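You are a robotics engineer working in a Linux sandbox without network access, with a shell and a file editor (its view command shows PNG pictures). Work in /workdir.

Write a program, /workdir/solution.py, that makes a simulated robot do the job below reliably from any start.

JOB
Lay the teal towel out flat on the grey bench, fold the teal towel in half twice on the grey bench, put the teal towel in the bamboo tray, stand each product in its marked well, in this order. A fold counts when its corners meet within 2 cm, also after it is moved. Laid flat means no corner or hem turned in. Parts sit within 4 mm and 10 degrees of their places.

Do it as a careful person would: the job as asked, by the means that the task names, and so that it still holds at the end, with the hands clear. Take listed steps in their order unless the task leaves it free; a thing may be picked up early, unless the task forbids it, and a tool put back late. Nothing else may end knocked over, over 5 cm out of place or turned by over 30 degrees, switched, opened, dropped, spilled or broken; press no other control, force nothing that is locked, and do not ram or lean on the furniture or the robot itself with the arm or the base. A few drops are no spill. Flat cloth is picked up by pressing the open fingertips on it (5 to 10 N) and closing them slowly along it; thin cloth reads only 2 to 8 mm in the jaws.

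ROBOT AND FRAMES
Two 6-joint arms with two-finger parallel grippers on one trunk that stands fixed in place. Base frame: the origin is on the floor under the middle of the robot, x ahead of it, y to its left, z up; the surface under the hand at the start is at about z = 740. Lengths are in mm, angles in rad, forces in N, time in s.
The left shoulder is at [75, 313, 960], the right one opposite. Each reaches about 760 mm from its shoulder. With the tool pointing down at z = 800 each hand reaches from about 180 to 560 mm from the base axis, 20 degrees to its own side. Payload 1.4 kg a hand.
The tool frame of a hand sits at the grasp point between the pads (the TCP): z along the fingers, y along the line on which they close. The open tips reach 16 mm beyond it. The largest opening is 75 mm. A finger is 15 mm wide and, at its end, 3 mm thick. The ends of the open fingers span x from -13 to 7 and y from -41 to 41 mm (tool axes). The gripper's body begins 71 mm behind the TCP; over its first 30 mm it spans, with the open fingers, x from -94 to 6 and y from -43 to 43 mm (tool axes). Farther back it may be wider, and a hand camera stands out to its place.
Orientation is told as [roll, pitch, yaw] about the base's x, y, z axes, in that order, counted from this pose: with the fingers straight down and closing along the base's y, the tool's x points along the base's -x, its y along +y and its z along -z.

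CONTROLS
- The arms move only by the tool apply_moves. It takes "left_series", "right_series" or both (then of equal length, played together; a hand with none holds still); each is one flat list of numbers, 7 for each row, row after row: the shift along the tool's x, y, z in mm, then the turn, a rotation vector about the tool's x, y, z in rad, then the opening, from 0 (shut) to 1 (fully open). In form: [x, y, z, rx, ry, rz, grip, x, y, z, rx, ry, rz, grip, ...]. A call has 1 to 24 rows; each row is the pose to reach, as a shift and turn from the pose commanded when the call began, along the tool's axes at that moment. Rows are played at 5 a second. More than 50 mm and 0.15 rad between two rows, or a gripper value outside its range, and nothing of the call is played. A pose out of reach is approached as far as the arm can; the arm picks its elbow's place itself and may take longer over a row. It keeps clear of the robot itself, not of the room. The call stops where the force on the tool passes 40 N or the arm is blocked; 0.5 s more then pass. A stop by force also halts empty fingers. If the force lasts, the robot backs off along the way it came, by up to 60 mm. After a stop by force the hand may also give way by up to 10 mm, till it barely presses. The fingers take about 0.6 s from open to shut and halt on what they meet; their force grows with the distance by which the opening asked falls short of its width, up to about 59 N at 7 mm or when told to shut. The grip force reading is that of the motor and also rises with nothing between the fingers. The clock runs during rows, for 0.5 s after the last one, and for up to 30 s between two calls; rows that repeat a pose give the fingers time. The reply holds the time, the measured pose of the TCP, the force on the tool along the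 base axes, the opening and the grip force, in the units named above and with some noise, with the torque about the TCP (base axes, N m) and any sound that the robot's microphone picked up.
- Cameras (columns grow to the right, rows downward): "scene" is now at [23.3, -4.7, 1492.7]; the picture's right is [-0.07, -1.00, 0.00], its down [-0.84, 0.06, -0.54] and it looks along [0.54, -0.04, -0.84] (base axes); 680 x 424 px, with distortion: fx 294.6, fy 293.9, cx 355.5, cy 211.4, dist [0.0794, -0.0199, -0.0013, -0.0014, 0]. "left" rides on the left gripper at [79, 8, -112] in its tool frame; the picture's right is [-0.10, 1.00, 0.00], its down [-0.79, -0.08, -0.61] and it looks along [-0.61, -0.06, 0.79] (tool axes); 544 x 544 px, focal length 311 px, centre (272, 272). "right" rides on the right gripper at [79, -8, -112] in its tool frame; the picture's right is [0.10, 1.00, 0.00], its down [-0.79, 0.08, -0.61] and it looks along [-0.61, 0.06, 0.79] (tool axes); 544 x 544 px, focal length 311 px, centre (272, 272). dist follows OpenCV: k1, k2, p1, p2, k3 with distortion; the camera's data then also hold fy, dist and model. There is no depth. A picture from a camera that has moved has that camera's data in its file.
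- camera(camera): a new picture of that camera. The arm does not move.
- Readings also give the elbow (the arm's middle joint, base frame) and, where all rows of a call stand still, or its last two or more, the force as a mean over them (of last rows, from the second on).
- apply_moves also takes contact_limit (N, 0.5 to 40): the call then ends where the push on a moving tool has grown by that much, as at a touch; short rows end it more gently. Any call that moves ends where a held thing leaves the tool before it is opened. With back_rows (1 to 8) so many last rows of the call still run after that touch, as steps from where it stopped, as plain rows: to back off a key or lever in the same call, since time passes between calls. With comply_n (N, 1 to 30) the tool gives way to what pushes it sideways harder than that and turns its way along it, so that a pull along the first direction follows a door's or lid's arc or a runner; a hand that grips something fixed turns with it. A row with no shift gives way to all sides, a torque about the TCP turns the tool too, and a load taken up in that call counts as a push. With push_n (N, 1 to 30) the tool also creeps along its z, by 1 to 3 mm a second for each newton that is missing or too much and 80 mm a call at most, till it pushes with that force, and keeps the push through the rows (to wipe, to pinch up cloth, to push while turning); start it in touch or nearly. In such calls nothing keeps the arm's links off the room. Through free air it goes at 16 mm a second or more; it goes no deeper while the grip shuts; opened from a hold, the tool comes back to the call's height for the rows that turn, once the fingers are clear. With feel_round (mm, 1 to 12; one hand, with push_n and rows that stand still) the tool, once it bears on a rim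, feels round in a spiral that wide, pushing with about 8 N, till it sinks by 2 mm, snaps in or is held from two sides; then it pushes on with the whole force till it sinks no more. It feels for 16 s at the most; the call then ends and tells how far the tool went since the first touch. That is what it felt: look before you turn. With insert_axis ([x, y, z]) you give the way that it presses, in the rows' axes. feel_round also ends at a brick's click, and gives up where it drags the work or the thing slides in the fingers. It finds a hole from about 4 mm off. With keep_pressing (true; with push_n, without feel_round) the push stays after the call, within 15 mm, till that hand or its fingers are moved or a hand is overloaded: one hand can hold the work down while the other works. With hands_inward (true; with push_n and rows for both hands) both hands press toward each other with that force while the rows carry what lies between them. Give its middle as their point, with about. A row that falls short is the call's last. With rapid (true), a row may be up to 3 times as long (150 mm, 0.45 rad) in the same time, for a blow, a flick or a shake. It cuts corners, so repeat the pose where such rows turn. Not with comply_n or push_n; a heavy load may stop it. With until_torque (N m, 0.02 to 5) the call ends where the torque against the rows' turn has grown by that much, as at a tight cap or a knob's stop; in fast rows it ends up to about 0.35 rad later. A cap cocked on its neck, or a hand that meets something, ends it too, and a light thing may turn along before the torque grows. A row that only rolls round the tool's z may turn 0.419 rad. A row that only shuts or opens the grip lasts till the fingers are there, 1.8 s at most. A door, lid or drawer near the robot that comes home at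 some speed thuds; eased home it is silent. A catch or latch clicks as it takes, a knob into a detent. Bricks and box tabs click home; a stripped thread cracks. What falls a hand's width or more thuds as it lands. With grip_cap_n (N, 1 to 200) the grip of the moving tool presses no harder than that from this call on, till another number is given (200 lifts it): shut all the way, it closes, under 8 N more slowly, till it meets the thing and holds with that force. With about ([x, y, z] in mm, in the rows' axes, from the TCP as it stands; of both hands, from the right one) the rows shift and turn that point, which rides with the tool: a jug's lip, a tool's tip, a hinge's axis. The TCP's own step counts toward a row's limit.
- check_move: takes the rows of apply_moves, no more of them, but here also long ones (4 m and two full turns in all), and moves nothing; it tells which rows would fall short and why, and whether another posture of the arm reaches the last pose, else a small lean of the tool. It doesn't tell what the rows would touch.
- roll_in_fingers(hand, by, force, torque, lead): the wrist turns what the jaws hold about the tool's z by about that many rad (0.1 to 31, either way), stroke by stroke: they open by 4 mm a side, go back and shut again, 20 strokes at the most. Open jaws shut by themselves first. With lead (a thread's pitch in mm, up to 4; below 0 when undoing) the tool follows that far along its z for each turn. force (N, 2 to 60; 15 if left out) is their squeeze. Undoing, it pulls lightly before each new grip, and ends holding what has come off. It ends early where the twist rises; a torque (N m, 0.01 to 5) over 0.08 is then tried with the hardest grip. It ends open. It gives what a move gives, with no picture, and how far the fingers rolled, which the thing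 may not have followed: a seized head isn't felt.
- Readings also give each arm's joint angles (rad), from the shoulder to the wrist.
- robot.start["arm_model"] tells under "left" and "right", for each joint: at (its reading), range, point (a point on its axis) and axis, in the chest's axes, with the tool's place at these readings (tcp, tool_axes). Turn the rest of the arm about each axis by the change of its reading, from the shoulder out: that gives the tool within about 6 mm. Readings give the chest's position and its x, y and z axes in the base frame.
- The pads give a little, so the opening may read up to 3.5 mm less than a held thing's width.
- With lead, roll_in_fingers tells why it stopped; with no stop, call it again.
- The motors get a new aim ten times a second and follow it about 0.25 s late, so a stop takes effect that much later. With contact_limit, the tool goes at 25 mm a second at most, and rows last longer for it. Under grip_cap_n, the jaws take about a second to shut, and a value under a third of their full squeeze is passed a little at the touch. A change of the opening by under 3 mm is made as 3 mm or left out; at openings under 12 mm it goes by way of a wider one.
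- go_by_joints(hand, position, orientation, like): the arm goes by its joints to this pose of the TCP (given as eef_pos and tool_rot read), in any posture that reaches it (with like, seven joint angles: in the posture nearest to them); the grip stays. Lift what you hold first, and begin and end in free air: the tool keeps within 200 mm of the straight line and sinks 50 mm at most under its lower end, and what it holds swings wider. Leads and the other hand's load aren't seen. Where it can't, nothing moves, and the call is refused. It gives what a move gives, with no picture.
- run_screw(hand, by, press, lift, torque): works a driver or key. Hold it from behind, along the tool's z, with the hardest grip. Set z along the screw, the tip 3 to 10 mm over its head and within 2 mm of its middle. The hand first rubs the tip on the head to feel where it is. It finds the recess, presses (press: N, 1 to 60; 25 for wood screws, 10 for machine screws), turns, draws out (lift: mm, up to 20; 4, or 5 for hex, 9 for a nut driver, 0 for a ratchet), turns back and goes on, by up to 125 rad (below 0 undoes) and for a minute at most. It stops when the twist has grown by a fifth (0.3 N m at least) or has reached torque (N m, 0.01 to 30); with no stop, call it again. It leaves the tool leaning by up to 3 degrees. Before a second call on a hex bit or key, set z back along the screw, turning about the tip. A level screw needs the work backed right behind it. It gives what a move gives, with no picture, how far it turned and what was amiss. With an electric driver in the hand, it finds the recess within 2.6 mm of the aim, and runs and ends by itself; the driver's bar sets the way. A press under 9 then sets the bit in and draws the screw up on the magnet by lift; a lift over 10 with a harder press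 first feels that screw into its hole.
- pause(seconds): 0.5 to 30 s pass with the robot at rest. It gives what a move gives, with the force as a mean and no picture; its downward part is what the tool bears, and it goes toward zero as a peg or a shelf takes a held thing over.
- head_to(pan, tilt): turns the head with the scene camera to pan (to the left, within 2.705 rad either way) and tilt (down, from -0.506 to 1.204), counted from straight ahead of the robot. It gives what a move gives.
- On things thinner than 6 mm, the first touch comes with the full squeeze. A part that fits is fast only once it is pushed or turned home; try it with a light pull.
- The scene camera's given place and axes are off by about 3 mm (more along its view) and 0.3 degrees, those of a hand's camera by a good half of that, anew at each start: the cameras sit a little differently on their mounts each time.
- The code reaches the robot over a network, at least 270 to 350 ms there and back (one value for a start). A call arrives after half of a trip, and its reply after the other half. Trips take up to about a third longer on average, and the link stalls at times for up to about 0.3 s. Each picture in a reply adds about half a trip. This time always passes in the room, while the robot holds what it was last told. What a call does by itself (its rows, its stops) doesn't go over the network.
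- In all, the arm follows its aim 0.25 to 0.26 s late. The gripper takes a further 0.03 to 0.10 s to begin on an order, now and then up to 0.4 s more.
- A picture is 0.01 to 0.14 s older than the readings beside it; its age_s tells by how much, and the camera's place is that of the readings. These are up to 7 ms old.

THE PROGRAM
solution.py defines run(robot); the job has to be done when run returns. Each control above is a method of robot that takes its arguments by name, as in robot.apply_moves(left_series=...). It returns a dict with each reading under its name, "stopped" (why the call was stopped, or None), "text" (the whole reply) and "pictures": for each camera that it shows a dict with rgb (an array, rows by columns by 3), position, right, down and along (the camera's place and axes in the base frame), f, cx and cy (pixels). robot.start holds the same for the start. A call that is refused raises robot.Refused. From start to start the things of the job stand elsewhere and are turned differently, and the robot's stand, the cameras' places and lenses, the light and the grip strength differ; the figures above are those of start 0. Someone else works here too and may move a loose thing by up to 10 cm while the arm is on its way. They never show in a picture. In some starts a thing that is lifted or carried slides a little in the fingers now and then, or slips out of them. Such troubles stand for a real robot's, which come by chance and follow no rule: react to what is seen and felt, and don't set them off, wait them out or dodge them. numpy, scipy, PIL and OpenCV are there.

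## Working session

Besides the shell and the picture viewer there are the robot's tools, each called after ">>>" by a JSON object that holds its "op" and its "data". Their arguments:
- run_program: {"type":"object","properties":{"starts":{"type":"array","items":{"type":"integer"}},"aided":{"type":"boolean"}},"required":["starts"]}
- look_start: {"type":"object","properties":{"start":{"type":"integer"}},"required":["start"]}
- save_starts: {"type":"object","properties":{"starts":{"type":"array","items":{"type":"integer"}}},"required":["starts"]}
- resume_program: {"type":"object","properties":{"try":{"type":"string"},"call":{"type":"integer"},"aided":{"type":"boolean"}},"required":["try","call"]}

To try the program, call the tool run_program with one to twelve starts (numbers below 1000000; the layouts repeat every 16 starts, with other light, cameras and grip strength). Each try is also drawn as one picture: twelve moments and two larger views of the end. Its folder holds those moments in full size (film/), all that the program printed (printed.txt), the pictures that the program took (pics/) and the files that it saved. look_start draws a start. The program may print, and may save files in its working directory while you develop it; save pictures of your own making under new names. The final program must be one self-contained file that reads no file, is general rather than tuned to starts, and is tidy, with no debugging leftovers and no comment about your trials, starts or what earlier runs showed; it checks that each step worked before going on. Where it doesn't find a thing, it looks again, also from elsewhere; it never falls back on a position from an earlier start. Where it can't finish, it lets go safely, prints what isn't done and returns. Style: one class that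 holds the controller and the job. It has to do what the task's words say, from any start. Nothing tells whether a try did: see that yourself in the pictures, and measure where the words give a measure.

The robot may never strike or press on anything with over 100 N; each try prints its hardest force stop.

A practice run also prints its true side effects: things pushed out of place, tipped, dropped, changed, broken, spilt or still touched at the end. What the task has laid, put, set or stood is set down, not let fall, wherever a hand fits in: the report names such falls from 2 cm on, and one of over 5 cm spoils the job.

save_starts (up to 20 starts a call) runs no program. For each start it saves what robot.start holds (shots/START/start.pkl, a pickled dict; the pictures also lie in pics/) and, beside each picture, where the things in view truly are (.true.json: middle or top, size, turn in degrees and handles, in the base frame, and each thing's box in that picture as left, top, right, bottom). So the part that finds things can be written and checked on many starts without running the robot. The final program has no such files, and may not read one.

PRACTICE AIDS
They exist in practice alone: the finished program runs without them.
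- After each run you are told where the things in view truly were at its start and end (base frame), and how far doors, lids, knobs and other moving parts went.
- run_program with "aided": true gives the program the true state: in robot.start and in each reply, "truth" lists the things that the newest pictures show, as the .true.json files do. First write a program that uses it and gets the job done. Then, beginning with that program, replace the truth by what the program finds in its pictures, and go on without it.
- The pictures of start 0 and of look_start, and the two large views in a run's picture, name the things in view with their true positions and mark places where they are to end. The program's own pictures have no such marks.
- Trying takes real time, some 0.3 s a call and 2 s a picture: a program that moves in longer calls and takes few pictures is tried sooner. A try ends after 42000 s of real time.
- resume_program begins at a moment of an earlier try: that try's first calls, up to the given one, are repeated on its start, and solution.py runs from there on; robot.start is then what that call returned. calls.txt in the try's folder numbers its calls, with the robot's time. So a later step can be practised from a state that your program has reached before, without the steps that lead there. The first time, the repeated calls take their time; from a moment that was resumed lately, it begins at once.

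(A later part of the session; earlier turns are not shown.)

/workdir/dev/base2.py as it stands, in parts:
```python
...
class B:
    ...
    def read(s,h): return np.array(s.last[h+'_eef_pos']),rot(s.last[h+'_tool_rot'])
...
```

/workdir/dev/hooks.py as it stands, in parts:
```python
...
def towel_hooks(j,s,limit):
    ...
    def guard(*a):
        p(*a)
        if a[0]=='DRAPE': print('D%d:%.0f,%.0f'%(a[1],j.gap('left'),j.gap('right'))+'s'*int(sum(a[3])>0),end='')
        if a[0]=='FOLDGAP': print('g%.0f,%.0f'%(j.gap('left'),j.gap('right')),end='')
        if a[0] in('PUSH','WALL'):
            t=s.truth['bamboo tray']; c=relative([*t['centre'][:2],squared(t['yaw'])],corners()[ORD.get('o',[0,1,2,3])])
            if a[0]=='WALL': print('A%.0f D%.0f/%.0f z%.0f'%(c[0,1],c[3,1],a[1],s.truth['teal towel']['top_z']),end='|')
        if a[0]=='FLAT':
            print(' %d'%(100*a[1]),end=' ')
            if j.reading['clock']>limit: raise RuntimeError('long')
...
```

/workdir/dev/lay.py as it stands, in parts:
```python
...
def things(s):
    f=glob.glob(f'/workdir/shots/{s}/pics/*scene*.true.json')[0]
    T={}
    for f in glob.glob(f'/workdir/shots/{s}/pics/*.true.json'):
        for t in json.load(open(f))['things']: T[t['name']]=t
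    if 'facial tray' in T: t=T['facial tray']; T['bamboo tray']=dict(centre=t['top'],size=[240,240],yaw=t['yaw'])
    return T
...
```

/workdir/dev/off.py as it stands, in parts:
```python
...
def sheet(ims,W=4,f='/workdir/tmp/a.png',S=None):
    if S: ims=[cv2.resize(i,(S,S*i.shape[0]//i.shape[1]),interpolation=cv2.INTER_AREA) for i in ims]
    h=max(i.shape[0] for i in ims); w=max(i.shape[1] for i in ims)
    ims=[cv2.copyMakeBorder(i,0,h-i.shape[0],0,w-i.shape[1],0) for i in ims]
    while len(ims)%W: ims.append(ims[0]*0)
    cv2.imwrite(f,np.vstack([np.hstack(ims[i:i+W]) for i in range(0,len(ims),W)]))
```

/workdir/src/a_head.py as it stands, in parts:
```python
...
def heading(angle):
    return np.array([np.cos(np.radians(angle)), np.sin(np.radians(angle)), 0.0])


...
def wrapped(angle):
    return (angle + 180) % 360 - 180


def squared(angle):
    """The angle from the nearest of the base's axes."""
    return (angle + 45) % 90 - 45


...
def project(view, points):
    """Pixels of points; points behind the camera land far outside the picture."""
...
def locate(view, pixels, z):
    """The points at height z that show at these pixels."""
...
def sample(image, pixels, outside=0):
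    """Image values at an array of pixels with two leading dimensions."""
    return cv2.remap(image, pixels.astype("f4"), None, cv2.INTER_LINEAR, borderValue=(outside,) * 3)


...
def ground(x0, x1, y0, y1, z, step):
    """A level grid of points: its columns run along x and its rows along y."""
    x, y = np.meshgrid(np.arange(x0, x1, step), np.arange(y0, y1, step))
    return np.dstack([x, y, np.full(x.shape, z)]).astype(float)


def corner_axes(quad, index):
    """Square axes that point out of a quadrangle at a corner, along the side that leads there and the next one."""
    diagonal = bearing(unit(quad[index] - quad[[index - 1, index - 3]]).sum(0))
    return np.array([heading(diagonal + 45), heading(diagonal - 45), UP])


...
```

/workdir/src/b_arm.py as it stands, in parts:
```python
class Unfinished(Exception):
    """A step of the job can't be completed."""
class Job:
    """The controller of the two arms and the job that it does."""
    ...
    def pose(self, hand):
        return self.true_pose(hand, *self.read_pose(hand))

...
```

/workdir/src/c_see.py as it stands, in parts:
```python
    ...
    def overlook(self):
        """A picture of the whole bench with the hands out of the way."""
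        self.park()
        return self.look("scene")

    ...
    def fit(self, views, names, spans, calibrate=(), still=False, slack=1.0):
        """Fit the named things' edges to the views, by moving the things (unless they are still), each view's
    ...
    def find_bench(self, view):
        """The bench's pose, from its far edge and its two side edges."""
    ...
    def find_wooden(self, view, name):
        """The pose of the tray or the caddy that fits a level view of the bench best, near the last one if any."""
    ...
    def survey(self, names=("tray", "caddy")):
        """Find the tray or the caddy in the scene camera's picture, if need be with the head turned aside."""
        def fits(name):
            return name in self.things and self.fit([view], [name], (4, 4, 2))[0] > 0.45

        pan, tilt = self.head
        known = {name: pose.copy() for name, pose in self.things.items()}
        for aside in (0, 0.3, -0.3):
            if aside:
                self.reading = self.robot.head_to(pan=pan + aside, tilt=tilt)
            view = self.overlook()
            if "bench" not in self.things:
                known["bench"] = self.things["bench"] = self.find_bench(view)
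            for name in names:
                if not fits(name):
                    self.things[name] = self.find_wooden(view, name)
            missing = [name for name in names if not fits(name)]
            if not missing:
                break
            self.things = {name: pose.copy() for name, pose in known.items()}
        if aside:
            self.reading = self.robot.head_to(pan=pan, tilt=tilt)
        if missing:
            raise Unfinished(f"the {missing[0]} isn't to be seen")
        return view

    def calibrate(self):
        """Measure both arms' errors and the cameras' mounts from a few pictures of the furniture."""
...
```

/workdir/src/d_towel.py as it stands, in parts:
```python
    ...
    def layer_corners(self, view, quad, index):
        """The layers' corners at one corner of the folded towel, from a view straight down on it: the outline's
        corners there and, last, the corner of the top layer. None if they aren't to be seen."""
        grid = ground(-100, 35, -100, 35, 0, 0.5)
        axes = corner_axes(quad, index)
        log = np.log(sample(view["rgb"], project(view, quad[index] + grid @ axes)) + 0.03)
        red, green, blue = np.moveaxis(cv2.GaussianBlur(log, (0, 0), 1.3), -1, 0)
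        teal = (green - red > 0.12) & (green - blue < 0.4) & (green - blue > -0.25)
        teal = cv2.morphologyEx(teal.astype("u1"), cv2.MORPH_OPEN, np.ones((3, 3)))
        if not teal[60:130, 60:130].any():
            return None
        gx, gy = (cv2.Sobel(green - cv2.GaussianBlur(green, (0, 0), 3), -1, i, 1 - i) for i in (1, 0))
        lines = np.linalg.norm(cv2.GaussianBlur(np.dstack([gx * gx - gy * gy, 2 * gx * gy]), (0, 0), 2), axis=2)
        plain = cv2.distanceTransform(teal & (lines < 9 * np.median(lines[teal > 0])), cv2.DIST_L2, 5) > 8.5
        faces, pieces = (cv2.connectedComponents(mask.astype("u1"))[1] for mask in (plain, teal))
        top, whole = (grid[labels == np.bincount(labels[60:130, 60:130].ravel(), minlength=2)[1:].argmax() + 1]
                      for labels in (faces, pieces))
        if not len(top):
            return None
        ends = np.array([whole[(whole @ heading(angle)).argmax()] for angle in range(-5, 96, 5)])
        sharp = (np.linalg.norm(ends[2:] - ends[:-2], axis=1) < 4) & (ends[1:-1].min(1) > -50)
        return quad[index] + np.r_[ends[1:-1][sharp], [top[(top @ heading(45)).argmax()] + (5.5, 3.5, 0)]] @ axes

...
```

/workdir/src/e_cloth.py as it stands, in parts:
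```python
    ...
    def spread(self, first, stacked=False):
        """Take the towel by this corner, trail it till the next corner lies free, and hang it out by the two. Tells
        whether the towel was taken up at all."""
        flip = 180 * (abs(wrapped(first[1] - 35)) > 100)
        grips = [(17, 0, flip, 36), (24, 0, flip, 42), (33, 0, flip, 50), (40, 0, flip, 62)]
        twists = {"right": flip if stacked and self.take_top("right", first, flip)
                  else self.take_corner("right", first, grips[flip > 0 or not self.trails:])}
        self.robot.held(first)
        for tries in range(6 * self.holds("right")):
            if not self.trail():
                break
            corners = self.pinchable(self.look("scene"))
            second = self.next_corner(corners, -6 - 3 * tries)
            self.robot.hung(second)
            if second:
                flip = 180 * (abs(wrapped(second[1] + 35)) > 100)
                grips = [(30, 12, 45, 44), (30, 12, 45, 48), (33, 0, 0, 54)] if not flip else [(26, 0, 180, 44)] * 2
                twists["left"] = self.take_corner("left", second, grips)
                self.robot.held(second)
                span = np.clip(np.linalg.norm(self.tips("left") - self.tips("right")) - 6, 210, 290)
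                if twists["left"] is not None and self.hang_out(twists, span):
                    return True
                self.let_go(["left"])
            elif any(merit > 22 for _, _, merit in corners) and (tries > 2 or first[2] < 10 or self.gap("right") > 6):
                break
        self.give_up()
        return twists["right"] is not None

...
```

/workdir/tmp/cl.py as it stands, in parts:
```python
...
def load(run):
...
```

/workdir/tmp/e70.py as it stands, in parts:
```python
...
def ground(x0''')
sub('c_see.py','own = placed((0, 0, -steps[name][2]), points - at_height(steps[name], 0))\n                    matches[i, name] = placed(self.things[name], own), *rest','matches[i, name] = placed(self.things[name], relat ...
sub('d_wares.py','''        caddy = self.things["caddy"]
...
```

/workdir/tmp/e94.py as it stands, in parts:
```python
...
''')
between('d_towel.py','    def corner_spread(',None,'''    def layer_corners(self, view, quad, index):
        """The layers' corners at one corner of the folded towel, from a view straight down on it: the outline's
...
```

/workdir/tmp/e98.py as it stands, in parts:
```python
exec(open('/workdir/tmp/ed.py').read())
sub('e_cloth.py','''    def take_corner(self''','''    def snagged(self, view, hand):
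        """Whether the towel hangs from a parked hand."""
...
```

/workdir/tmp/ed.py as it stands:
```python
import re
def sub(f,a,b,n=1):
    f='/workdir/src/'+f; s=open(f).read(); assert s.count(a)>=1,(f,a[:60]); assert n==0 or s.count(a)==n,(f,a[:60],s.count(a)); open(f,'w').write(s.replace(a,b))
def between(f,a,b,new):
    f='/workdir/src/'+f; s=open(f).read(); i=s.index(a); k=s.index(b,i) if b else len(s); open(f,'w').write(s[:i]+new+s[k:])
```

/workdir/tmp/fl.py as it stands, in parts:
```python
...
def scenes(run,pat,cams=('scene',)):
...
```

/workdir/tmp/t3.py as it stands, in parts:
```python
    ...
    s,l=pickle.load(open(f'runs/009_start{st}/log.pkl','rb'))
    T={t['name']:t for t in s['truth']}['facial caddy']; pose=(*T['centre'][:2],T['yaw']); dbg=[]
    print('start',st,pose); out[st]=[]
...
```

```bash
cd /workdir; cat tmp/fl.py; ls tmp | head -100; ls runs | cut -d_ -f1 | uniq -c | tail -30
```

```text
"fl.py WHERE RUN[:lo:hi]... top views of scene pictures"
exec(open('/workdir/dev/off.py').read())
def scenes(run,pat,cams=('scene',)):
    lo,hi=0,9999
    if ':' in run: run,lo,hi=(run.split(':')+[9999])[:3]; lo,hi=int(lo),int(hi)
    d=glob.glob(f'/workdir/runs/{run.replace("_","_*")}')[0]
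    st,log=pickle.load(open(d+'/log.pkl','rb')); f=Fake(st if 'left_eef_pos' in st else next(q[2] for q in log if 'left_eef_pos' in q[2])); j=Job(f)
    for n,k,r,state,where,i in log:
        if 'left_eef_pos' in r: j.reading=r
        if n=='camera' and k['camera'] in cams and any(p in '/'.join(where) for p in pat.split(',')) and lo<=i<=hi:
            j.errors,j.mounts,j.things,_=pickle.loads(state); f.nxt=r; v=j.look(k['camera']); v['n']=i; v['run']=d[-3:]; v['where']=where
            v['c']=next((np.array(t['own_corners']) for t in r.get('truth',[]) if t['name']=='teal towel'),None)
            yield j,v
def topview(v,step=2.2,y0=-60):
    g=ground(150,640,y0-245,y0+245,744,step).transpose(1,0,2)[::-1,::-1]
    im=np.ascontiguousarray((sample(v['rgb'],project(v,g))[...,::-1]*230).clip(0,255).astype('u1'))
    if v['c'] is not None:
        for k,c in enumerate(locate(v,project(v,v['c']),744)): cv2.circle(im,(int((g[0,0,1]-c[1])/step),int((g[0,0,0]-c[0])/step)),2,[(0,0,255),(0,255,255)][k%2],-1)
    cv2.putText(im,f"{v['run']}:{v['n']} {v.get('txt','')}",(2,11),0,0.4,(0,0,0),1,cv2.LINE_AA)
    return im
if __name__=='__main__':
    ims=[]
    for run in sys.argv[2:]:
        for j,v in scenes(run,sys.argv[1]):
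            a=j.towel_quad(v)[2]; v['txt']='%d'%(100*a)
            if v['n']>15 and a>float(os.environ.get('A',0)): ims.append(topview(v,float(os.environ.get('S',2.5))))
    sheet(ims,int(os.environ.get('W',9))); print(len(ims))
a.png
a1.py
a2.py
a3.py
a4.py
a5.py
a6.py
a7.py
b.png
cal0.pkl
cal10.pkl
cal11.pkl
cal13.pkl
cal2.pkl
cal3.pkl
cal7.pkl
cg.py
cl.py
cl2.py
cv.py
dec.py
dec2.py
e.py
e1.py
e2.py
e3.py
e4.py
e5.py
e6.py
e7.py
e70.py
e94.py
e97.py
e98.py
ed.py
ev.py
f1b.npy
f1b.py
f1c.py
f1z.py
f2g.py
f2p.py
f2q.py
f2r.pkl
f2r.py
f2s.py
f2z.py
final.py
fl.py
fm.py
hc.pkl
hc.py
hd.py
he.py
hg.py
hg2.py
hg3.py
hg4.py
hg5.py
hgA.npy
hv.py
jaw.py
jaw2.py
kin.py
kink.py
l.py
len.py
ln.py
m0.png
m1.png
m2.py
m3.py
m4.py
mk2.py
mock.py
mv.py
o0.txt
o1.txt
o2.txt
ob.py
oc.py
p1.py
p2.py
p3.py
peeks.pkl
peeks_top.pkl
pk.py
plan_new.txt
plan_new2.txt
plan_old.txt
pv.py
pw.py
rd.py
reg.py
rows.pkl
rows058.pkl
rows059.pkl
rs.py
sc.py
seq.py
      1 075
     12 076
      1 077
      1 078
      1 079
      1 080
      1 081
     12 082
      1 083
     12 084
     12 085
     12 086
      1 087
      1 088
      1 089
      1 090
      1 091
      1 092
      1 093
      1 094
      1 095
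     12 096
      1 097
      1 098
      1 099
      1 100
      1 101
      1 102
      1 103
     11 104
```

```bash
cd /workdir; cat dev/off.py; cat tmp/pk.py; grep -c "PEEK tray" runs/0[89]*/out.txt runs/10*/out.txt | grep -v ":0" | tr '\n' ' '
```

```text
"offline access to logged pictures"
import pickle,sys,glob,time,os
import numpy as np
np.set_printoptions(suppress=True,linewidth=200,precision=2)
exec(''.join(open(f).read() for f in sorted(glob.glob('/workdir/src/*.py'))))
class Fake:
    def __init__(s,st): s.start=st
    def camera(s,camera): return s.nxt
def views_of(run,job=None):
    st,log=pickle.load(open(f'/workdir/runs/{run}/log.pkl','rb')); f=Fake(st); j=job or Job(f if 'left_eef_pos' in st else Fake(next(q[2] for q in log if 'left_eef_pos' in q[2]))); j.robot=f; V=[]; T={}
    for i,(n,k,r,*_) in enumerate(log):
        if 'left_eef_pos' in r: j.reading=r
        if n=='camera':
            f.nxt=r; v=j.look(k['camera']); v['n']=i+1; v['truth']={t['name']:t for t in r.get('truth',[])}; V.append(v); T.update(v['truth'])
    return j,V,T
def show(v,k=1):
    im=(v['rgb'][...,::-1]*190).clip(0,255).astype('u1')
    return cv2.resize(im,None,fx=k,fy=k,interpolation=cv2.INTER_CUBIC) if k!=1 else im.copy()
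def sheet(ims,W=4,f='/workdir/tmp/a.png',S=None):
    if S: ims=[cv2.resize(i,(S,S*i.shape[0]//i.shape[1]),interpolation=cv2.INTER_AREA) for i in ims]
    h=max(i.shape[0] for i in ims); w=max(i.shape[1] for i in ims)
    ims=[cv2.copyMakeBorder(i,0,h-i.shape[0],0,w-i.shape[1],0) for i in ims]
    while len(ims)%W: ims.append(ims[0]*0)
    cv2.imwrite(f,np.vstack([np.hstack(ims[i:i+W]) for i in range(0,len(ims),W)]))
"collect the peeks at stacks -> tmp/peeks.pkl"
exec(open('/workdir/tmp/fl.py').read().split("if __name")[0])
P=[]
for d in sorted(glob.glob('/workdir/runs/0[6-9]*/log.pkl')+glob.glob('/workdir/runs/1*/log.pkl')):
    run=d.split('/')[-2]
    if int(run[:3])<int(sys.argv[1]): continue
    info={}; o=None
    for l in open(d.replace('log.pkl','out.txt')):
        if l.startswith('TW'):
            c=np.array(eval(l[l.rindex('[['):])); q=np.array(eval(l[l.index('[['):l.index(']]')+2]))
            if l[3]=='2' and np.ptp(c[:,0])>250: r=np.argsort(c[:,0]); o=sorted(r[:2],key=lambda i:c[i,2])+sorted(r[2:],key=lambda i:-c[i,2])
        if l.startswith('PEEK'): _,kind,_,n,*_=l.split(); info[int(n)]=kind,q,o
    for j,v in scenes(run.replace('start',''),'corner_gap',('right','left')):
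        n=min((n for n in info if n>=v['n']),default=None)
        if n is None: continue
        kind,q,o=info[n]
        if kind=='f1' or o is None: continue
        v={k:x for k,x in v.items() if isinstance(k,str)}; v['rgb']=v['rgb'].astype('f2'); v['clear']=v['clear'].astype('u1'); v['c']=v['c'][o]
        q=np.roll(q,3-np.linalg.norm(q-v['c'][:3].mean(0),axis=1).argmin(),0); q[:,2]=757+5*(kind=='tray'); v.update(kind=kind,quad=q,things=j.things,key=(run,n)); P.append(v)
pickle.dump(P,open('/workdir/tmp/peeks.pkl','wb')); print(len(P))
runs/081_start184/out.txt:1 runs/085_start201/out.txt:2 runs/085_start206/out.txt:2 runs/085_start207/out.txt:2 runs/085_start209/out.txt:2 runs/086_start211/out.txt:1 runs/086_start212/out.txt:1 runs/086_start216/out.txt:1 runs/086_start218/out.txt:1 runs/086_start220/out.txt:1 runs/087_start220/out.txt:1 runs/088_start220/out.txt:1 runs/089_start220/out.txt:1 runs/090_start220/out.txt:1 runs/092_start216/out.txt:1 runs/094_start216/out.txt:1 runs/095_start216/out.txt:1 runs/096_start222/out.txt:1 runs/096_start223/out.txt:1 runs/096_start224/out.txt:1 runs/096_start225/out.txt:1 runs/096_start227/out.txt:1 runs/096_start228/out.txt:1 runs/096_start229/out.txt:1 runs/096_start230/out.txt:1 runs/096_start232/out.txt:1 runs/096_start233/out.txt:1 runs/103_start216/out.txt:2 runs/104_start235/out.txt:1 runs/104_start236/out.txt:2 runs/104_start238/out.txt:3 runs/104_start239/out.txt:2 runs/104_start240/out.txt:3 runs/104_start241/out.txt:1 runs/104_start242/out.txt:1 runs/104_start243/out.txt:2 runs/104_start247/out.txt:2 
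```

```bash
cd /workdir; cat > tmp/tp.py <<'E'
"collect the peeks in the tray -> tmp/tray_peeks.pkl"
exec(open('/workdir/tmp/fl.py').read().split("if __name")[0])
P=[]
for d in sorted(glob.glob('/workdir/runs/0[89]*/log.pkl')+glob.glob('/workdir/runs/1*/log.pkl')):
    run=d.split('/')[-2]
    if int(run[:3])<int(sys.argv[1]): continue
    info={}
    for l in open(d.replace('log.pkl','out.txt')):
        if l.startswith('TW'): q=np.array(eval(l[l.index('[['):l.index(']]')+2]))
        if l.startswith('PEEK tray'): info[int(l.split()[3])]=q
    if not info: continue
    for j,v in scenes(run.replace('start',''),'',('right',)):
        if v['n'] not in info or v['c'] is None: continue
        q=info[v['n']]
        v={k:x for k,x in v.items() if isinstance(k,str)}; v['rgb']=v['rgb'].astype('f2'); v['clear']=v['clear'].astype('u1')
        q=np.roll(q,2-np.linalg.norm(q-v['c'].mean(0),axis=1).argmin(),0); q[:,2]=762; v.update(quad=q,things=j.things,key=(run,v['n'])); P.append(v)
pickle.dump(P,open('/workdir/tmp/tray_peeks.pkl','wb')); print(len(P))
E
cat > tmp/tq.py <<'E'
exec(open('/workdir/dev/off.py').read())
P=pickle.load(open('/workdir/tmp/tray_peeks.pkl','rb')); j=Job.__new__(Job); ims=[]
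for v in P:
    if int(v['key'][0][:3])<int(sys.argv[1]): continue
    v['rgb']=v['rgb'].astype('f4'); v['clear']=v['clear'].astype('f4'); q=v['quad']; c=j.layer_corners(v,q,2); ax=corner_axes(q,2)
    m=np.linalg.norm(c[:,None]-c,axis=2).max()*.84; t=np.linalg.norm(v['c'][:,None,:2]-v['c'][:,:2],axis=2).max()
    g=ground(-85,35,-85,35,0,0.5); im=np.ascontiguousarray((sample(v['rgb'],project(v,q[2]+g@ax))[...,::-1]*280).clip(0,255).astype('u1'))
    px=lambda p: tuple((((p-q[2])@ax.T)[:2]*2+170).astype(int).tolist())
    for p in c[:-1]: cv2.circle(im,px(p),3,(0,0,255),1)
    cv2.circle(im,px(c[-1]),4,(255,0,255),1)
    for p in locate(v,project(v,v['c']),762): cv2.circle(im,px(p),1,(0,255,255),-1)
    cv2.putText(im,'%s:%d m%d t%d'%(v['run'],v['n'],m,t),(2,12),0,0.45,(0,0,255),1,cv2.LINE_AA); ims.append(im)
sheet(ims,6)
E
time python3 tmp/tp.py 85; python3 tmp/tq.py 103
```

```text
49
real	0m7.229s
user	0m4.667s
sys	0m1.526s
```

View /workdir/tmp/a.png

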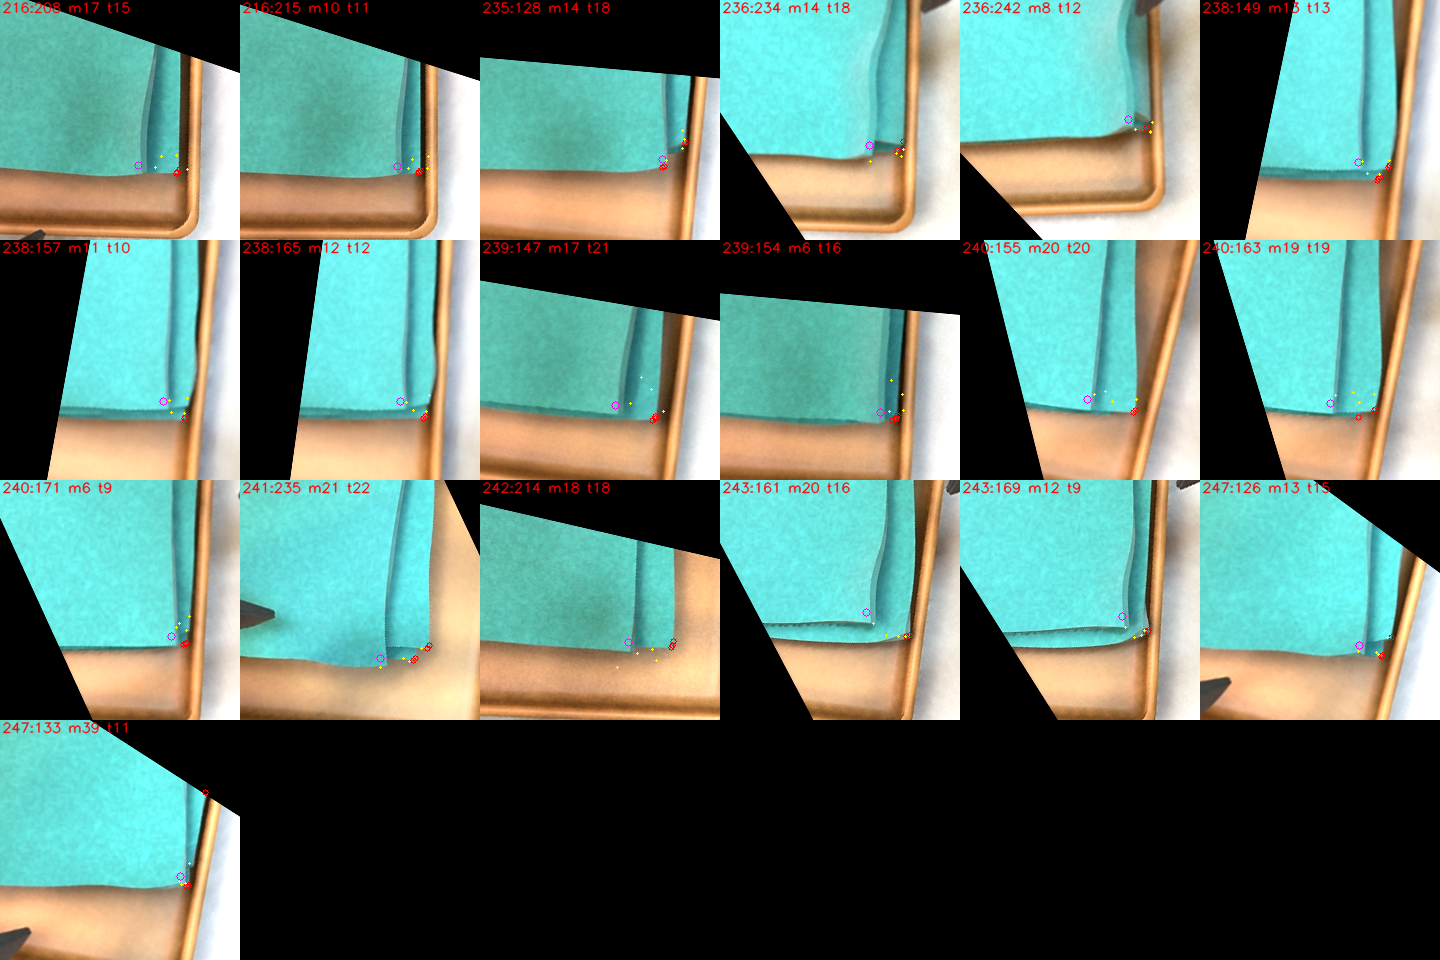

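```bash
cd /workdir; cat > tmp/e105.py <<'E'
exec(open('/workdir/tmp/ed.py').read())
sub('e_cloth.py','grips[flip > 0 or not self.trails:]','grips[int(flip > 0 or not self.trails):]')
sub('d_towel.py','''        log = np.log(sample(view["rgb"], project(view, quad[index] + grid @ axes)) + 0.03)
        red, green, blue = np.moveaxis(cv2.GaussianBlur(log, (0, 0), 1.3), -1, 0)
''','''        log = np.log(sample(view["rgb"], project(view, quad[index] + grid @ axes)) + 0.03)
        red, green, blue = np.moveaxis(cv2.GaussianBlur(log, (0, 0), 1.3), -1, 0)
''')
sub('d_towel.py','''        sharp = (np.linalg.norm(ends[2:] - ends[:-2], axis=1) < 4) & (ends[1:-1].min(1) > -50)
''','''        around = quad[index] + (ends[1:-1, None] + [4 * heading(angle) for angle in range(0, 360, 45)]) @ axes
        sharp = ((np.linalg.norm(ends[2:] - ends[:-2], axis=1) < 4) & (ends[1:-1].min(1) > -50)
                 & (sample(view["clear"], project(view, around)) > 0.99).all(1))
''')
sub('c_see.py','''        def fits(name):
            return name in self.things and self.fit([view], [name], (4, 4, 2))[0] > 0.45

''','''        def fitted(name, pose):
            self.things[name] = pose.copy()
            return self.fit([view], [name], (4, 4, 2))[0], self.things[name]

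''')
sub('c_see.py','''            for name in names:
                if not fits(name):
                    self.things[name] = self.find_wooden(view, name)
            missing = [name for name in names if not fits(name)]
            if not missing:
''','''            missing = []
            for name in names:
                guesses = [self.find_wooden(view, name)] + ([known[name]] if name in known else [])
                _, best = max((fitted(name, guess) for guess in guesses), key=lambda fit: fit[0])
                missing += [name] * int(fitted(name, best)[0] < 0.45)
            if not missing:
''')
E
python3 tmp/e105.py; python3 tmp/tq.py 85; grep -n "survey(" src/*.py; cat src/f_wares.py src/g_place.py
```

```text
src/c_see.py:248:    def survey(self, names=("tray", "caddy")):
src/c_see.py:278:        views = [self.survey()]
src/g_place.py:43:        views = [self.survey(["caddy"])]
src/g_place.py:155:                self.survey(["caddy"])
src/h_job.py:71:        stack = self.folded(self.survey(["tray"]), 4)
src/h_job.py:126:            self.lane = self.find_lane(self.survey(["tray"]))

    # -------------------------------------------------------------- planning for the products

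    def seat(self, name):
        """The pose of a product that stands in its well."""
        return np.r_[placed(self.things["caddy"], (*WELLS[name][:2], WELL_FLOOR + SHAPES[name][1] / 2)), UP]

    def seated(self, name):
        off = self.products[name] - self.seat(name)
        return np.hypot(*off[:2]) < 7 and off[2] < 8 and np.linalg.norm(off[3:]) < 0.15

    def grasp(self, name, pose, spin, tilt):
        """The hand's pose on a product, tilted against the product's axis and spun about it. A product whose well
        is hard to reach is held nearer to the fingertips."""
        radius, height = SHAPES[name][:2]
        towards = bearing(pose[3:] if pose[5] < 0.7 else pose[:3] - arm_base("left"))
        R = swing(UP, pose[3:]) @ facing(towards + spin, tilt)
        reach = np.linalg.norm((self.seat(name)[:3] - arm_base("left"))[:2])
        p = pose[:3] + (max(32, height - 30) - height / 2) * pose[3:] - np.clip((reach - 650) / 5, 0, 7) * R[:, 2]
        lowest = p[2] + (hand_balls(2 * radius + 18)[:12, :3] @ R[2]).min()
        return p + max(0, max(BENCH, underside(name, pose)) + 4 - lowest) * UP, R

    def clearances(self, name, pose, tilts, others):
        """For each tilt and spin of the hand on a product: how clear it is of each of the other (name, pose) and,
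        last, of the furniture and of the arm's own limits. Beyond 15 mm the plainer grasp is the better one."""
        table = np.full((len(tilts), len(SPINS), len(others) + 2), -99.0)
        balls = hand_balls(2 * SHAPES[name][0] + 18)
        for (i, tilt), (k, spin) in product(enumerate(tilts), enumerate(SPINS)):
            p, R = self.grasp(name, pose, spin, tilt)
            if arm_joints("left", p, R)[3] < -8 or abs(R[2, 1]) > np.hypot(*pose[3:5]) * pose[5] + 0.05:
                continue
            points = balls[:, :3] @ R.T + p
            outside = abs(relative(self.things["caddy"], points - BENCH * UP)) - (100, 65, CADDY_TOP - BENCH)
            distances = []
            for other, other_pose in others:
                along = (points - other_pose[:3]) @ other_pose[3:]
                across = np.linalg.norm(points - other_pose[:3] - along[:, None] * other_pose[3:], axis=1)
                distances.append(np.hypot((abs(along) - SHAPES[other][1] / 2).clip(0),
                                          (across - SHAPES[other][0]).clip(0)) + 99 * (other == name))
            distances.append(np.minimum(np.linalg.norm(outside.clip(0), axis=1), points[:, 2] - BENCH - 8)
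                             + 15 * (np.arange(len(balls)) < 24))  # the fingers' ends have to get close
            clear = np.r_[(np.array(distances) - balls[:, 3]).min(1), min(15, 1.5 * self.room("left", p, R))]
            table[i, k] = clear - (1 - R[0, 0] ** 2) - abs(tilt) / 30
        return table

    def plan(self, names):
        """The next of these products to take, in the order that keeps the hand clearest to the end: that clearance,
        the product, and the grasp's spin and tilt."""
        others = [(name, pose) for name in SHAPES for pose in (self.products[name], self.seat(name))]
        tables = {name: [self.clearances(name, pose, TILTS, others) for pose in (self.products[name], self.seat(name))]
                  for name in names}

        @cache
        def best(waiting):
            there = [(name in names and name not in waiting) == bool(i % 2) for i, (name, _) in enumerate(others)]
            options = []
            for name in waiting:
                pick, place = (overall(table[..., there + [True, True]]) for table in tables[name])
                clear = np.minimum(pick.max(1), place.max(1))
                rest = best(waiting - {name})[0] if len(waiting) > 1 else 0
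                options.append((np.exp(-clear.max() / 4) + rest, clear.max(), name,
                                SPINS[pick[clear.argmax()].argmax()], TILTS[clear.argmax()]))
            return min(options)

        return best(frozenset(names))[1:]

    def destination(self, name, tilt, direct):
        """The pose in which a product held at this tilt is put down, the hand's orientation there, and whether that
        is directly in its well. If not, it is a free spot from which the product can be taken anew."""
        def clear(pose, tilts):
            return overall(self.clearances(name, pose, tilts, list(self.products.items())))

        radius, height = SHAPES[name][:2]
        pose = self.seat(name)
        direct = direct and clear(pose, [tilt]).max() > TIGHT - 3
        if not direct:
            spot = max(((x, self.lane + y) for x in (380, 450) for y in (70, 10)), key=lambda spot: min(
                120, *(np.linalg.norm(other[:2] - spot) for other in self.products.values())))
            onward = clear(pose, TILTS).max(1)
            poses = [np.r_[spot, BENCH + radius, heading(angle)] for angle in range(0, 360, 30)]
            pose = max([np.r_[spot, BENCH + height / 2, UP]] + poses, key=lambda pose: min(
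                clear(pose, [tilt]).max(), np.minimum(clear(pose, TILTS).max(1), onward).max()))
        return pose, self.grasp(name, pose, SPINS[clear(pose, [tilt]).argmax()], tilt)[1], direct

    # -------------------------------------------------------------- handling the products

    def view_from(self, target, index):
        """The left hand camera's picture of a target from one of three sides."""
        far = np.linalg.norm((target - arm_base("left"))[:2]) > 480
        self.travel({"left": self.viewpoint("left", target, *(FAR_VIEWS if far else NEAR_VIEWS)[index])}, opening=OPEN)
        return self.look("left")

    def search(self, views, name):
        """Find a product, adding views of it till enough of them agree, or of other parts of the bench."""
        places = [(420, 420), (420, 130), (620, 420), (400, -80), (620, 0), (300, 300)]
        aimed = 0
        while True:
            pose, scores = self.find_product(views, name)
            agreeing = (scores[1:] > 0.12).sum()
            if agreeing >= 2 - (name in self.stood) + (pose[5] < 0.99) or aimed == 5 or not places:
                return pose, scores
            likely = agreeing or aimed < 1 + 2 * (name in self.stood)
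            views.append(self.view_from(pose[:3] if likely else at_height(places.pop(0), CADDY_TOP), aimed % 3))
            aimed += bool(likely)

    def survey_products(self):
        """Find the caddy and the products, each product in two pictures of the left hand's camera if possible."""
        views = [self.survey(["caddy"])]
        loose = [self.products[name] if self.products else self.find_product(views, name)[0]
                 for name in SHAPES if name not in self.stood]
        if loose:
            views += [self.view_from(np.median(loose, 0)[:3], i) for i in range(3)]
        for i in range(3):
            views.append(self.view_from(at_height(self.things["caddy"], CADDY_TOP), i))
            if self.products:
                self.see_caddy(views[-1])
        if not self.products:
            self.fit(views, FURNITURE, (14, 8, 5, 3, 2, 2), ["left"])
        for name in SHAPES:
            pose, scores = self.search(views, name)
            self.products[name] = righted(pose)
            self.stood.discard(name)
            if self.seated(name) and scores[1:].max() > 0.12:
                self.stood.add(name)
            self.robot.found(name, pose, scores)

    def lower(self, point, goal, tolerance):
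        """Bring a point that rides with the left hand down to a goal. Friction holds the joints back alike whenever
        they arrive from above, so each correction is a new descent. Tells whether nothing was in the way."""
        for _ in range(5):
            p, R = self.pose("left")
            error = goal - p - R @ point
            if np.linalg.norm(error * [1, 1, 0.25]) < tolerance:
                break
            if np.linalg.norm(self.aim("left")[0] - p) > 18 or not self.move(
                    {"left": [self.aim("left", error + 18 * UP), self.aim("left", error)]}, step=10):
                return False
        return True

    def sight(self, name, reach):
        """Correct the pose of the product that is about to be taken. Tells whether it is there and leans as thought."""
        view, guess = self.look("left"), self.products[name]
        self.hide_products(view, name)
        freedom = np.diag([5, 5, 1.5 + 3.5 * guess[5], 0.1, 0.1, 0.02])
        pose, score = self.see_product(view, name, guess, freedom[:3 if guess[5] == 1 else 6], (reach, reach, 4), 0.011)
        if score < 0.45 and reach > 4:  # it may lean more than it seemed to
            near = guess + np.random.default_rng(0).normal(size=(3000, 6)) @ freedom * 1.2
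            other = self.refine_product(view, name, self.fit_product([view], name, near, (2.5, 1.2))[0], freedom)
            if other[1] > max(0.5, score + 0.15):
                pose, score = other
        self.robot.p('SIGHT', name, pose - guess, round(score, 2))
        if score > 0.27:
            self.products[name] = righted(pose)
        return score > 0.27 and np.linalg.norm(pose[3:] - guess[3:]) < 0.15

    def grips(self, name):
        """Whether the fingers are shut on the product's body."""
        return self.holds("left") and abs(self.gap("left") + 1.2 - 2 * SHAPES[name][0]) < 3

    def pick(self, name, spin, tilt):
        """Take a product and lift it. Gives its pose in the tool's frame, or None if the hand stays empty."""
        radius, height = SHAPES[name][:2]
        p, R = self.grasp(name, self.products[name], spin, tilt)
        above = self.products[name][2] + max(radius, height / 2 * self.products[name][5]) - p[2] + 25
        if not self.travel({"left": (p + above * UP, R)}, opening=2 * radius + 18):
            return None
        if not self.sight(name, 12) or self.seated(name):
            return None
        p, R = self.grasp(name, self.products[name], spin, tilt)
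        self.move({"left": [(p + (above - 4) * UP, R)]}, rest=0)
        for check in (True, False):
            if not self.lower(np.zeros(3), p, 1.8) or check and not self.sight(name, 4):
                return None
            p = self.grasp(name, self.products[name], spin, tilt)[0]
        self.play({"left": [(*self.aim("left"), 0)] * 4}, grip_cap_n=GRIP)
        held = in_tool(self.pose("left"), self.products[name]) * [1, 0, 1, 1, 0, 1]
        self.taken_at = self.aim("left")
        if self.grips(name):
            self.shift(["left"], 60 * UP, step=12)
        if self.grips(name):
            return held
        self.set_down(self.taken_at)
        return None

    def set_down(self, pose):
        """Lower the left hand towards a pose till what it holds comes to rest, and let go."""
        if self.holds("left"):
            p, R = pose
            if np.linalg.norm((self.aim("left")[0] - p)[:2]) > 8:
                self.travel({"left": (p + 65 * UP, R)}, step=30)
            while p[2] - 10 < self.aim("left")[0][2] > self.pose("left")[0][2] - 9:
                if not self.shift(["left"], -6 * UP, step=3):
                    break
        self.set_opening(["left"], min(OPEN, self.gap("left") + 19))

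    def see_held(self, view, name, held):
        """How a product lies in the fingers now, in the tool's frame; it may have slid or swung in them."""
        p, R = view["tool"]
        self.products[name] = in_base((p, R), held)
        self.hide_products(view, name)
        fits = [(self.products[name], 0.33)]
        for angle in (0, 0.12, -0.12, 0.25, -0.25):
            guess = in_base((p, turn(angle * R[:, 1]) @ R), held)
            pivot = np.r_[np.cross(R[:, 1], guess[:3] - p), np.cross(R[:, 1], guess[3:])]
            freedom = np.r_[np.c_[R.T * [[4], [1.5], [4]], np.zeros((3, 3))], [pivot * (0.05 if angle else 0.015)],
                            [np.r_[0, 0, 0, R[:, 1] * 0.03]]]
            pose, score = self.see_product(view, name, guess, freedom, (0, 20, 8), 0.005)
            fits.append((pose, score - 0.8 * np.linalg.norm(pose[3:] @ R - held[3:])))
        self.products[name], score = max(fits, key=lambda fit: fit[1])
        self.robot.p('HELD', in_tool((p, R), self.products[name]) - held, round(score, 2))
        return in_tool((p, R), self.products[name])

    def approach(self, name, held, aside):
        """Bring the held product to just above its well, by the camera. Gives its pose in the tool's frame and the
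        point that its foot is aimed at, or None for that if something has changed and it has to begin again."""
        for above in (20, 3):
            view = self.look("left")
            before, held = held, self.see_held(view, name, held)
            if not self.see_caddy(view):
                self.survey(["caddy"])
                return held, None
            if np.linalg.norm(held[3:] - before[3:]) > 0.06:
                return held, None
            if above == 3 and np.linalg.norm(held - before) < 3:
                held = (held + before) / 2
            foot = held[:3] - SHAPES[name][1] / 2 * held[3:]
            (p, R), (seen_p, seen_R) = self.pose("left"), view["tool"]
            well = at_height(self.seat(name), CADDY_TOP)
            self.robot.note(name, seen_p + seen_R @ foot - well, seen_R @ held[3:], held, 0, view["slack"])
            well += p + R @ foot - seen_p - seen_R @ foot + placed((0, 0, bearing(-R[:, 0])), (*aside, 0))
            if not self.lower(foot, well + above * UP, 0.6 if above == 3 else 2.5):
                return held, None
        return held, well

    def place(self, name, held):
        """Stand the held product in its well, or else set it down elsewhere. Tells whether it is in the well."""
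        for aside in NUDGES + (None,):
            pose, R, direct = self.destination(name, np.degrees(np.arctan2(-held[3], -held[5])), bool(aside))
            R = swing(R @ held[3:], pose[3:]) @ R
            if not direct:
                self.taken_at = pose[:3] - R @ held[:3], R
                break
            self.travel({"left": (pose[:3] - R @ held[:3] + 58 * UP, R)}, step=30)
            if not self.grips(name):
                break
            held, well = self.approach(name, held, aside)
            if well is not None:
                self.robot.note(name)
                self.shift(["left"], -20 * UP, step=3)
                depth = well[2] - underside(name, in_base(self.pose("left"), held))
                self.robot.p('DEPTH', depth)
                if depth > 8 and self.grips(name):
                    self.set_opening(["left"], 2 * SHAPES[name][0] + 18)
                    self.products[name] = self.seat(name)
                    self.stood.add(name)
                    return True
        self.set_down(self.taken_at)
        self.products[name] = in_base(self.taken_at, held)
        return False

    def stand(self, waiting):
        """Take one of the waiting products to its well. Gives its name, and whether all is still as it was seen."""
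        clear, name, spin, tilt = self.plan(waiting)
        if clear < TIGHT:
            table = overall(self.clearances(name, self.products[name], ANY_TILTS, list(self.products.items())))
            clear, tilt, spin = table.max(), ANY_TILTS[table.max(1).argmax()], SPINS[table.max(0).argmax()]
        self.robot.p('PLAN', name, clear, spin, tilt)
        if clear < TIGHT - 10:
            return name, False
        axis = self.products[name][3:]
        held = self.pick(name, spin, tilt)
        known = np.linalg.norm(self.products[name][3:] - axis) > 0.15 if held is None else self.place(name, held)
        self.shift(["left"], 70 * UP, step=15)
        self.robot.done(name, tilt, known)
        return name, known

    def stand_products(self):
        """Stand every product in its well."""
        tries, known = dict.fromkeys(SHAPES, 0), False
        while True:
            if not known or len(self.stood) == len(SHAPES):
                self.survey_products()
            missing = [name for name in SHAPES if name not in self.stood]
            if not missing:
                return
            if min(tries[name] for name in missing) >= 8:
                raise Unfinished("not in its well: " + ", ".join(missing))
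            name, known = self.stand([name for name in missing if tries[name] < min(map(tries.get, missing)) + 3])
            tries[name] += 1
```

```bash
cd /workdir; cat > tmp/e105b.py <<'E'
exec(open('/workdir/tmp/ed.py').read())
between('c_see.py','    def survey(','    def calibrate(','''    def follow(self, view, name):
        """Find the tray or the caddy anew, unless it fits the picture better where it was. Tells whether it fits."""
        guesses = [(self.find_wooden(view, name), 0)]
        if name in self.things:
            guesses.append((self.things[name], 0.05))
        fits = []
        for self.things[name], favour in guesses:
            fits.append((self.fit([view], [name], (4, 4, 2))[0] + favour, self.things[name]))
        self.things[name] = max(fits, key=lambda fit: fit[0])[1]
        return self.fit([view], [name], (4, 2))[0] > 0.45

    def survey(self, names=("tray", "caddy")):
        """Find the tray or the caddy in the scene camera's picture, if need be with the head turned aside."""
        pan, tilt = self.head
        known = {name: pose.copy() for name, pose in self.things.items()}
        for aside in (0, 0.3, -0.3):
            if aside:
                self.reading = self.robot.head_to(pan=pan + aside, tilt=tilt)
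            view = self.overlook()
            if "bench" not in self.things:
                known["bench"] = self.things["bench"] = self.find_bench(view)
            missing = [name for name in names if not self.follow(view, name)]
            if not missing:
                break
            self.things = {name: pose.copy() for name, pose in known.items()}
        if aside:
            self.reading = self.robot.head_to(pan=pan, tilt=tilt)
        if missing:
            raise Unfinished(f"the {missing[0]} isn't to be seen")
        return view

''')
E
python3 tmp/e105b.py; sed -n 240,285p src/c_see.py
cat > tmp/sv.py <<'E'
exec(open('/workdir/tmp/fl.py').read().split("if __name")[0])
for d in sorted(glob.glob('/workdir/runs/'+sys.argv[1]+'*')):
    run=d.split('/')[-1]; print(run,end=' ')
    st,log=pickle.load(open(d+'/log.pkl','rb')); T={i:{t['name']:t for t in r.get('truth',[])} for n,k,r,_,_,i in log}; del log
    for j,v in scenes(run.replace('start',''),'survey'):
        for name,key in (('tray','bamboo tray'),('caddy','facial caddy')):
            t=T[v['n']].get(key)
            if t is None or name not in j.things: continue
            t0=time.time(); ok=j.follow(v,name); e=j.things[name]-[*t['centre'][:2],t['yaw']]
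            print(name[0],'%d,%d:%d'%(np.hypot(*e[:2]),squared(e[2]) if name=='tray' else wrapped(e[2]),100*j.fit([v],[name],(4,2))[0]),end=' ')
    print(round(time.time()-t0,1))
E
python3 tmp/sv.py 104
```

```text
    # -------------------------------------------------------------- calibrating

    def viewpoint(self, hand, target, distance, yaw=0, tilt=20, roll=0):
        """A pose from which the hand's camera sees the target clear of the fingers; yaw counts from the arm."""
        R = facing(bearing(target - arm_base(hand)) + yaw, tilt, roll)
        return target - R @ (distance * np.array([-0.22, 0, 0.975]) + [79, 8 * SIDE[hand], -112]), R

    def follow(self, view, name):
        """Find the tray or the caddy anew, unless it fits the picture better where it was. Tells whether it fits."""
        guesses = [(self.find_wooden(view, name), 0)]
        if name in self.things:
            guesses.append((self.things[name], 0.05))
        fits = []
        for self.things[name], favour in guesses:
            fits.append((self.fit([view], [name], (4, 4, 2))[0] + favour, self.things[name]))
        self.things[name] = max(fits, key=lambda fit: fit[0])[1]
        return self.fit([view], [name], (4, 2))[0] > 0.45

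    def survey(self, names=("tray", "caddy")):
        """Find the tray or the caddy in the scene camera's picture, if need be with the head turned aside."""
        pan, tilt = self.head
        known = {name: pose.copy() for name, pose in self.things.items()}
        for aside in (0, 0.3, -0.3):
            if aside:
                self.reading = self.robot.head_to(pan=pan + aside, tilt=tilt)
            view = self.overlook()
            if "bench" not in self.things:
                known["bench"] = self.things["bench"] = self.find_bench(view)
            missing = [name for name in names if not self.follow(view, name)]
            if not missing:
                break
            self.things = {name: pose.copy() for name, pose in known.items()}
        if aside:
            self.reading = self.robot.head_to(pan=pan, tilt=tilt)
        if missing:
            raise Unfinished(f"the {missing[0]} isn't to be seen")
        return view

    def calibrate(self):
        """Measure both arms' errors and the cameras' mounts from a few pictures of the furniture."""
        views = [self.survey()]
        self.fit(views, FURNITURE, (4, 4, 2))
        targets = {"left": at_height(self.things["caddy"], 760), "right": at_height(self.things["tray"], 760)}
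        angles = {"left": [(340, 0, 35, 0), (280, -60, 20, 30), (280, 60, 20, -30)],
                  "right": [(330, 0, 10, 0), (300, 80, 10, -20), (320, -40, 20, 20)]}
104_start234 t 3,0:96 c 1,0:93 t 3,0:98 c 1,0:93 t 3,0:100 c 1,0:93 t 3,0:98 c 2,0:67 0.5
104_start235 t 4,0:100 c 0,0:92 t 4,0:100 c 0,0:90 t 4,0:100 c 0,0:90 t 3,0:100 c 0,0:91 t 3,0:100 c 0,0:91 t 4,0:100 c 0,0:91 0.5
104_start236 t 2,0:100 c 1,0:90 t 2,0:100 c 1,0:90 t 2,0:100 c 1,0:89 t 2,0:100 c 1,0:89 t 2,0:100 c 1,0:89 t 2,0:100 c 1,0:89 t 3,0:98 c 1,0:89 t 3,0:98 c 1,0:90 t 3,0:99 c 1,0:89 t 3,0:99 c 2,0:48 0.5
104_start237 t 3,0:100 c 6,0:93 t 3,0:100 c 6,0:93 t 3,0:100 c 6,0:93 t 3,0:100 c 6,0:93 t 3,0:100 c 6,0:93 t 3,0:100 c 6,0:54 0.5
104_start238 t 6,0:98 c 0,0:90 t 6,0:98 c 0,0:90 t 6,0:98 c 0,0:90 t 6,0:100 c 0,0:90 t 5,0:98 c 0,0:90 t 6,0:98 c 0,0:90 t 5,0:98 c 0,0:90 t 5,0:98 c 0,0:90 t 5,0:98 c 1,0:52 0.5
104_start239 t 5,0:100 c 1,0:90 t 5,0:100 c 1,0:91 t 5,0:100 c 1,0:91 t 5,0:100 c 1,0:90 t 5,0:100 c 1,0:90 t 4,0:100 c 1,0:91 t 4,0:100 c 1,0:90 t 4,0:100 c 2,0:55 0.5
104_start240 t 8,0:100 c 1,0:91 t 8,0:100 c 1,0:90 t 8,0:100 c 1,0:90 t 8,0:100 c 1,0:90 t 7,0:100 c 1,0:89 t 7,0:100 c 1,0:90 t 7,0:100 c 1,0:90 t 7,0:100 c 1,0:90 t 6,0:100 c 0,0:56 0.5
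104_start241 t 1,0:100 c 5,0:91 t 1,0:100 c 5,0:90 t 1,0:100 c 4,0:90 t 1,0:100 c 5,0:91 t 1,0:100 c 5,0:91 t 1,0:100 c 5,0:90 t 1,0:97 c 5,0:90 t 1,0:98 c 5,0:90 0.5
104_start242 t 4,0:100 c 6,0:90 t 4,0:100 c 6,0:91 t 4,0:100 c 6,0:91 t 4,0:100 c 6,0:91 t 4,0:100 c 6,0:91 t 4,0:100 c 6,0:91 t 3,0:93 c 6,0:91 t 3,0:93 c 6,0:92 t 3,0:93 c 6,0:57 0.5
104_start243 t 3,0:99 c 4,0:95 t 3,0:100 c 4,0:96 t 3,0:99 c 4,0:96 t 3,0:100 c 4,0:95 t 3,0:98 c 4,0:95 t 2,0:98 c 4,0:95 t 2,0:98 c 4,0:96 t 2,0:98 c 5,0:67 0.5
104_start247 t 4,0:94 c 4,0:93 t 4,0:96 c 4,0:93 t 4,0:96 c 4,0:93 t 4,0:100 c 4,0:93 t 3,0:96 c 4,0:93 t 3,0:96 c 4,0:93 0.6
```

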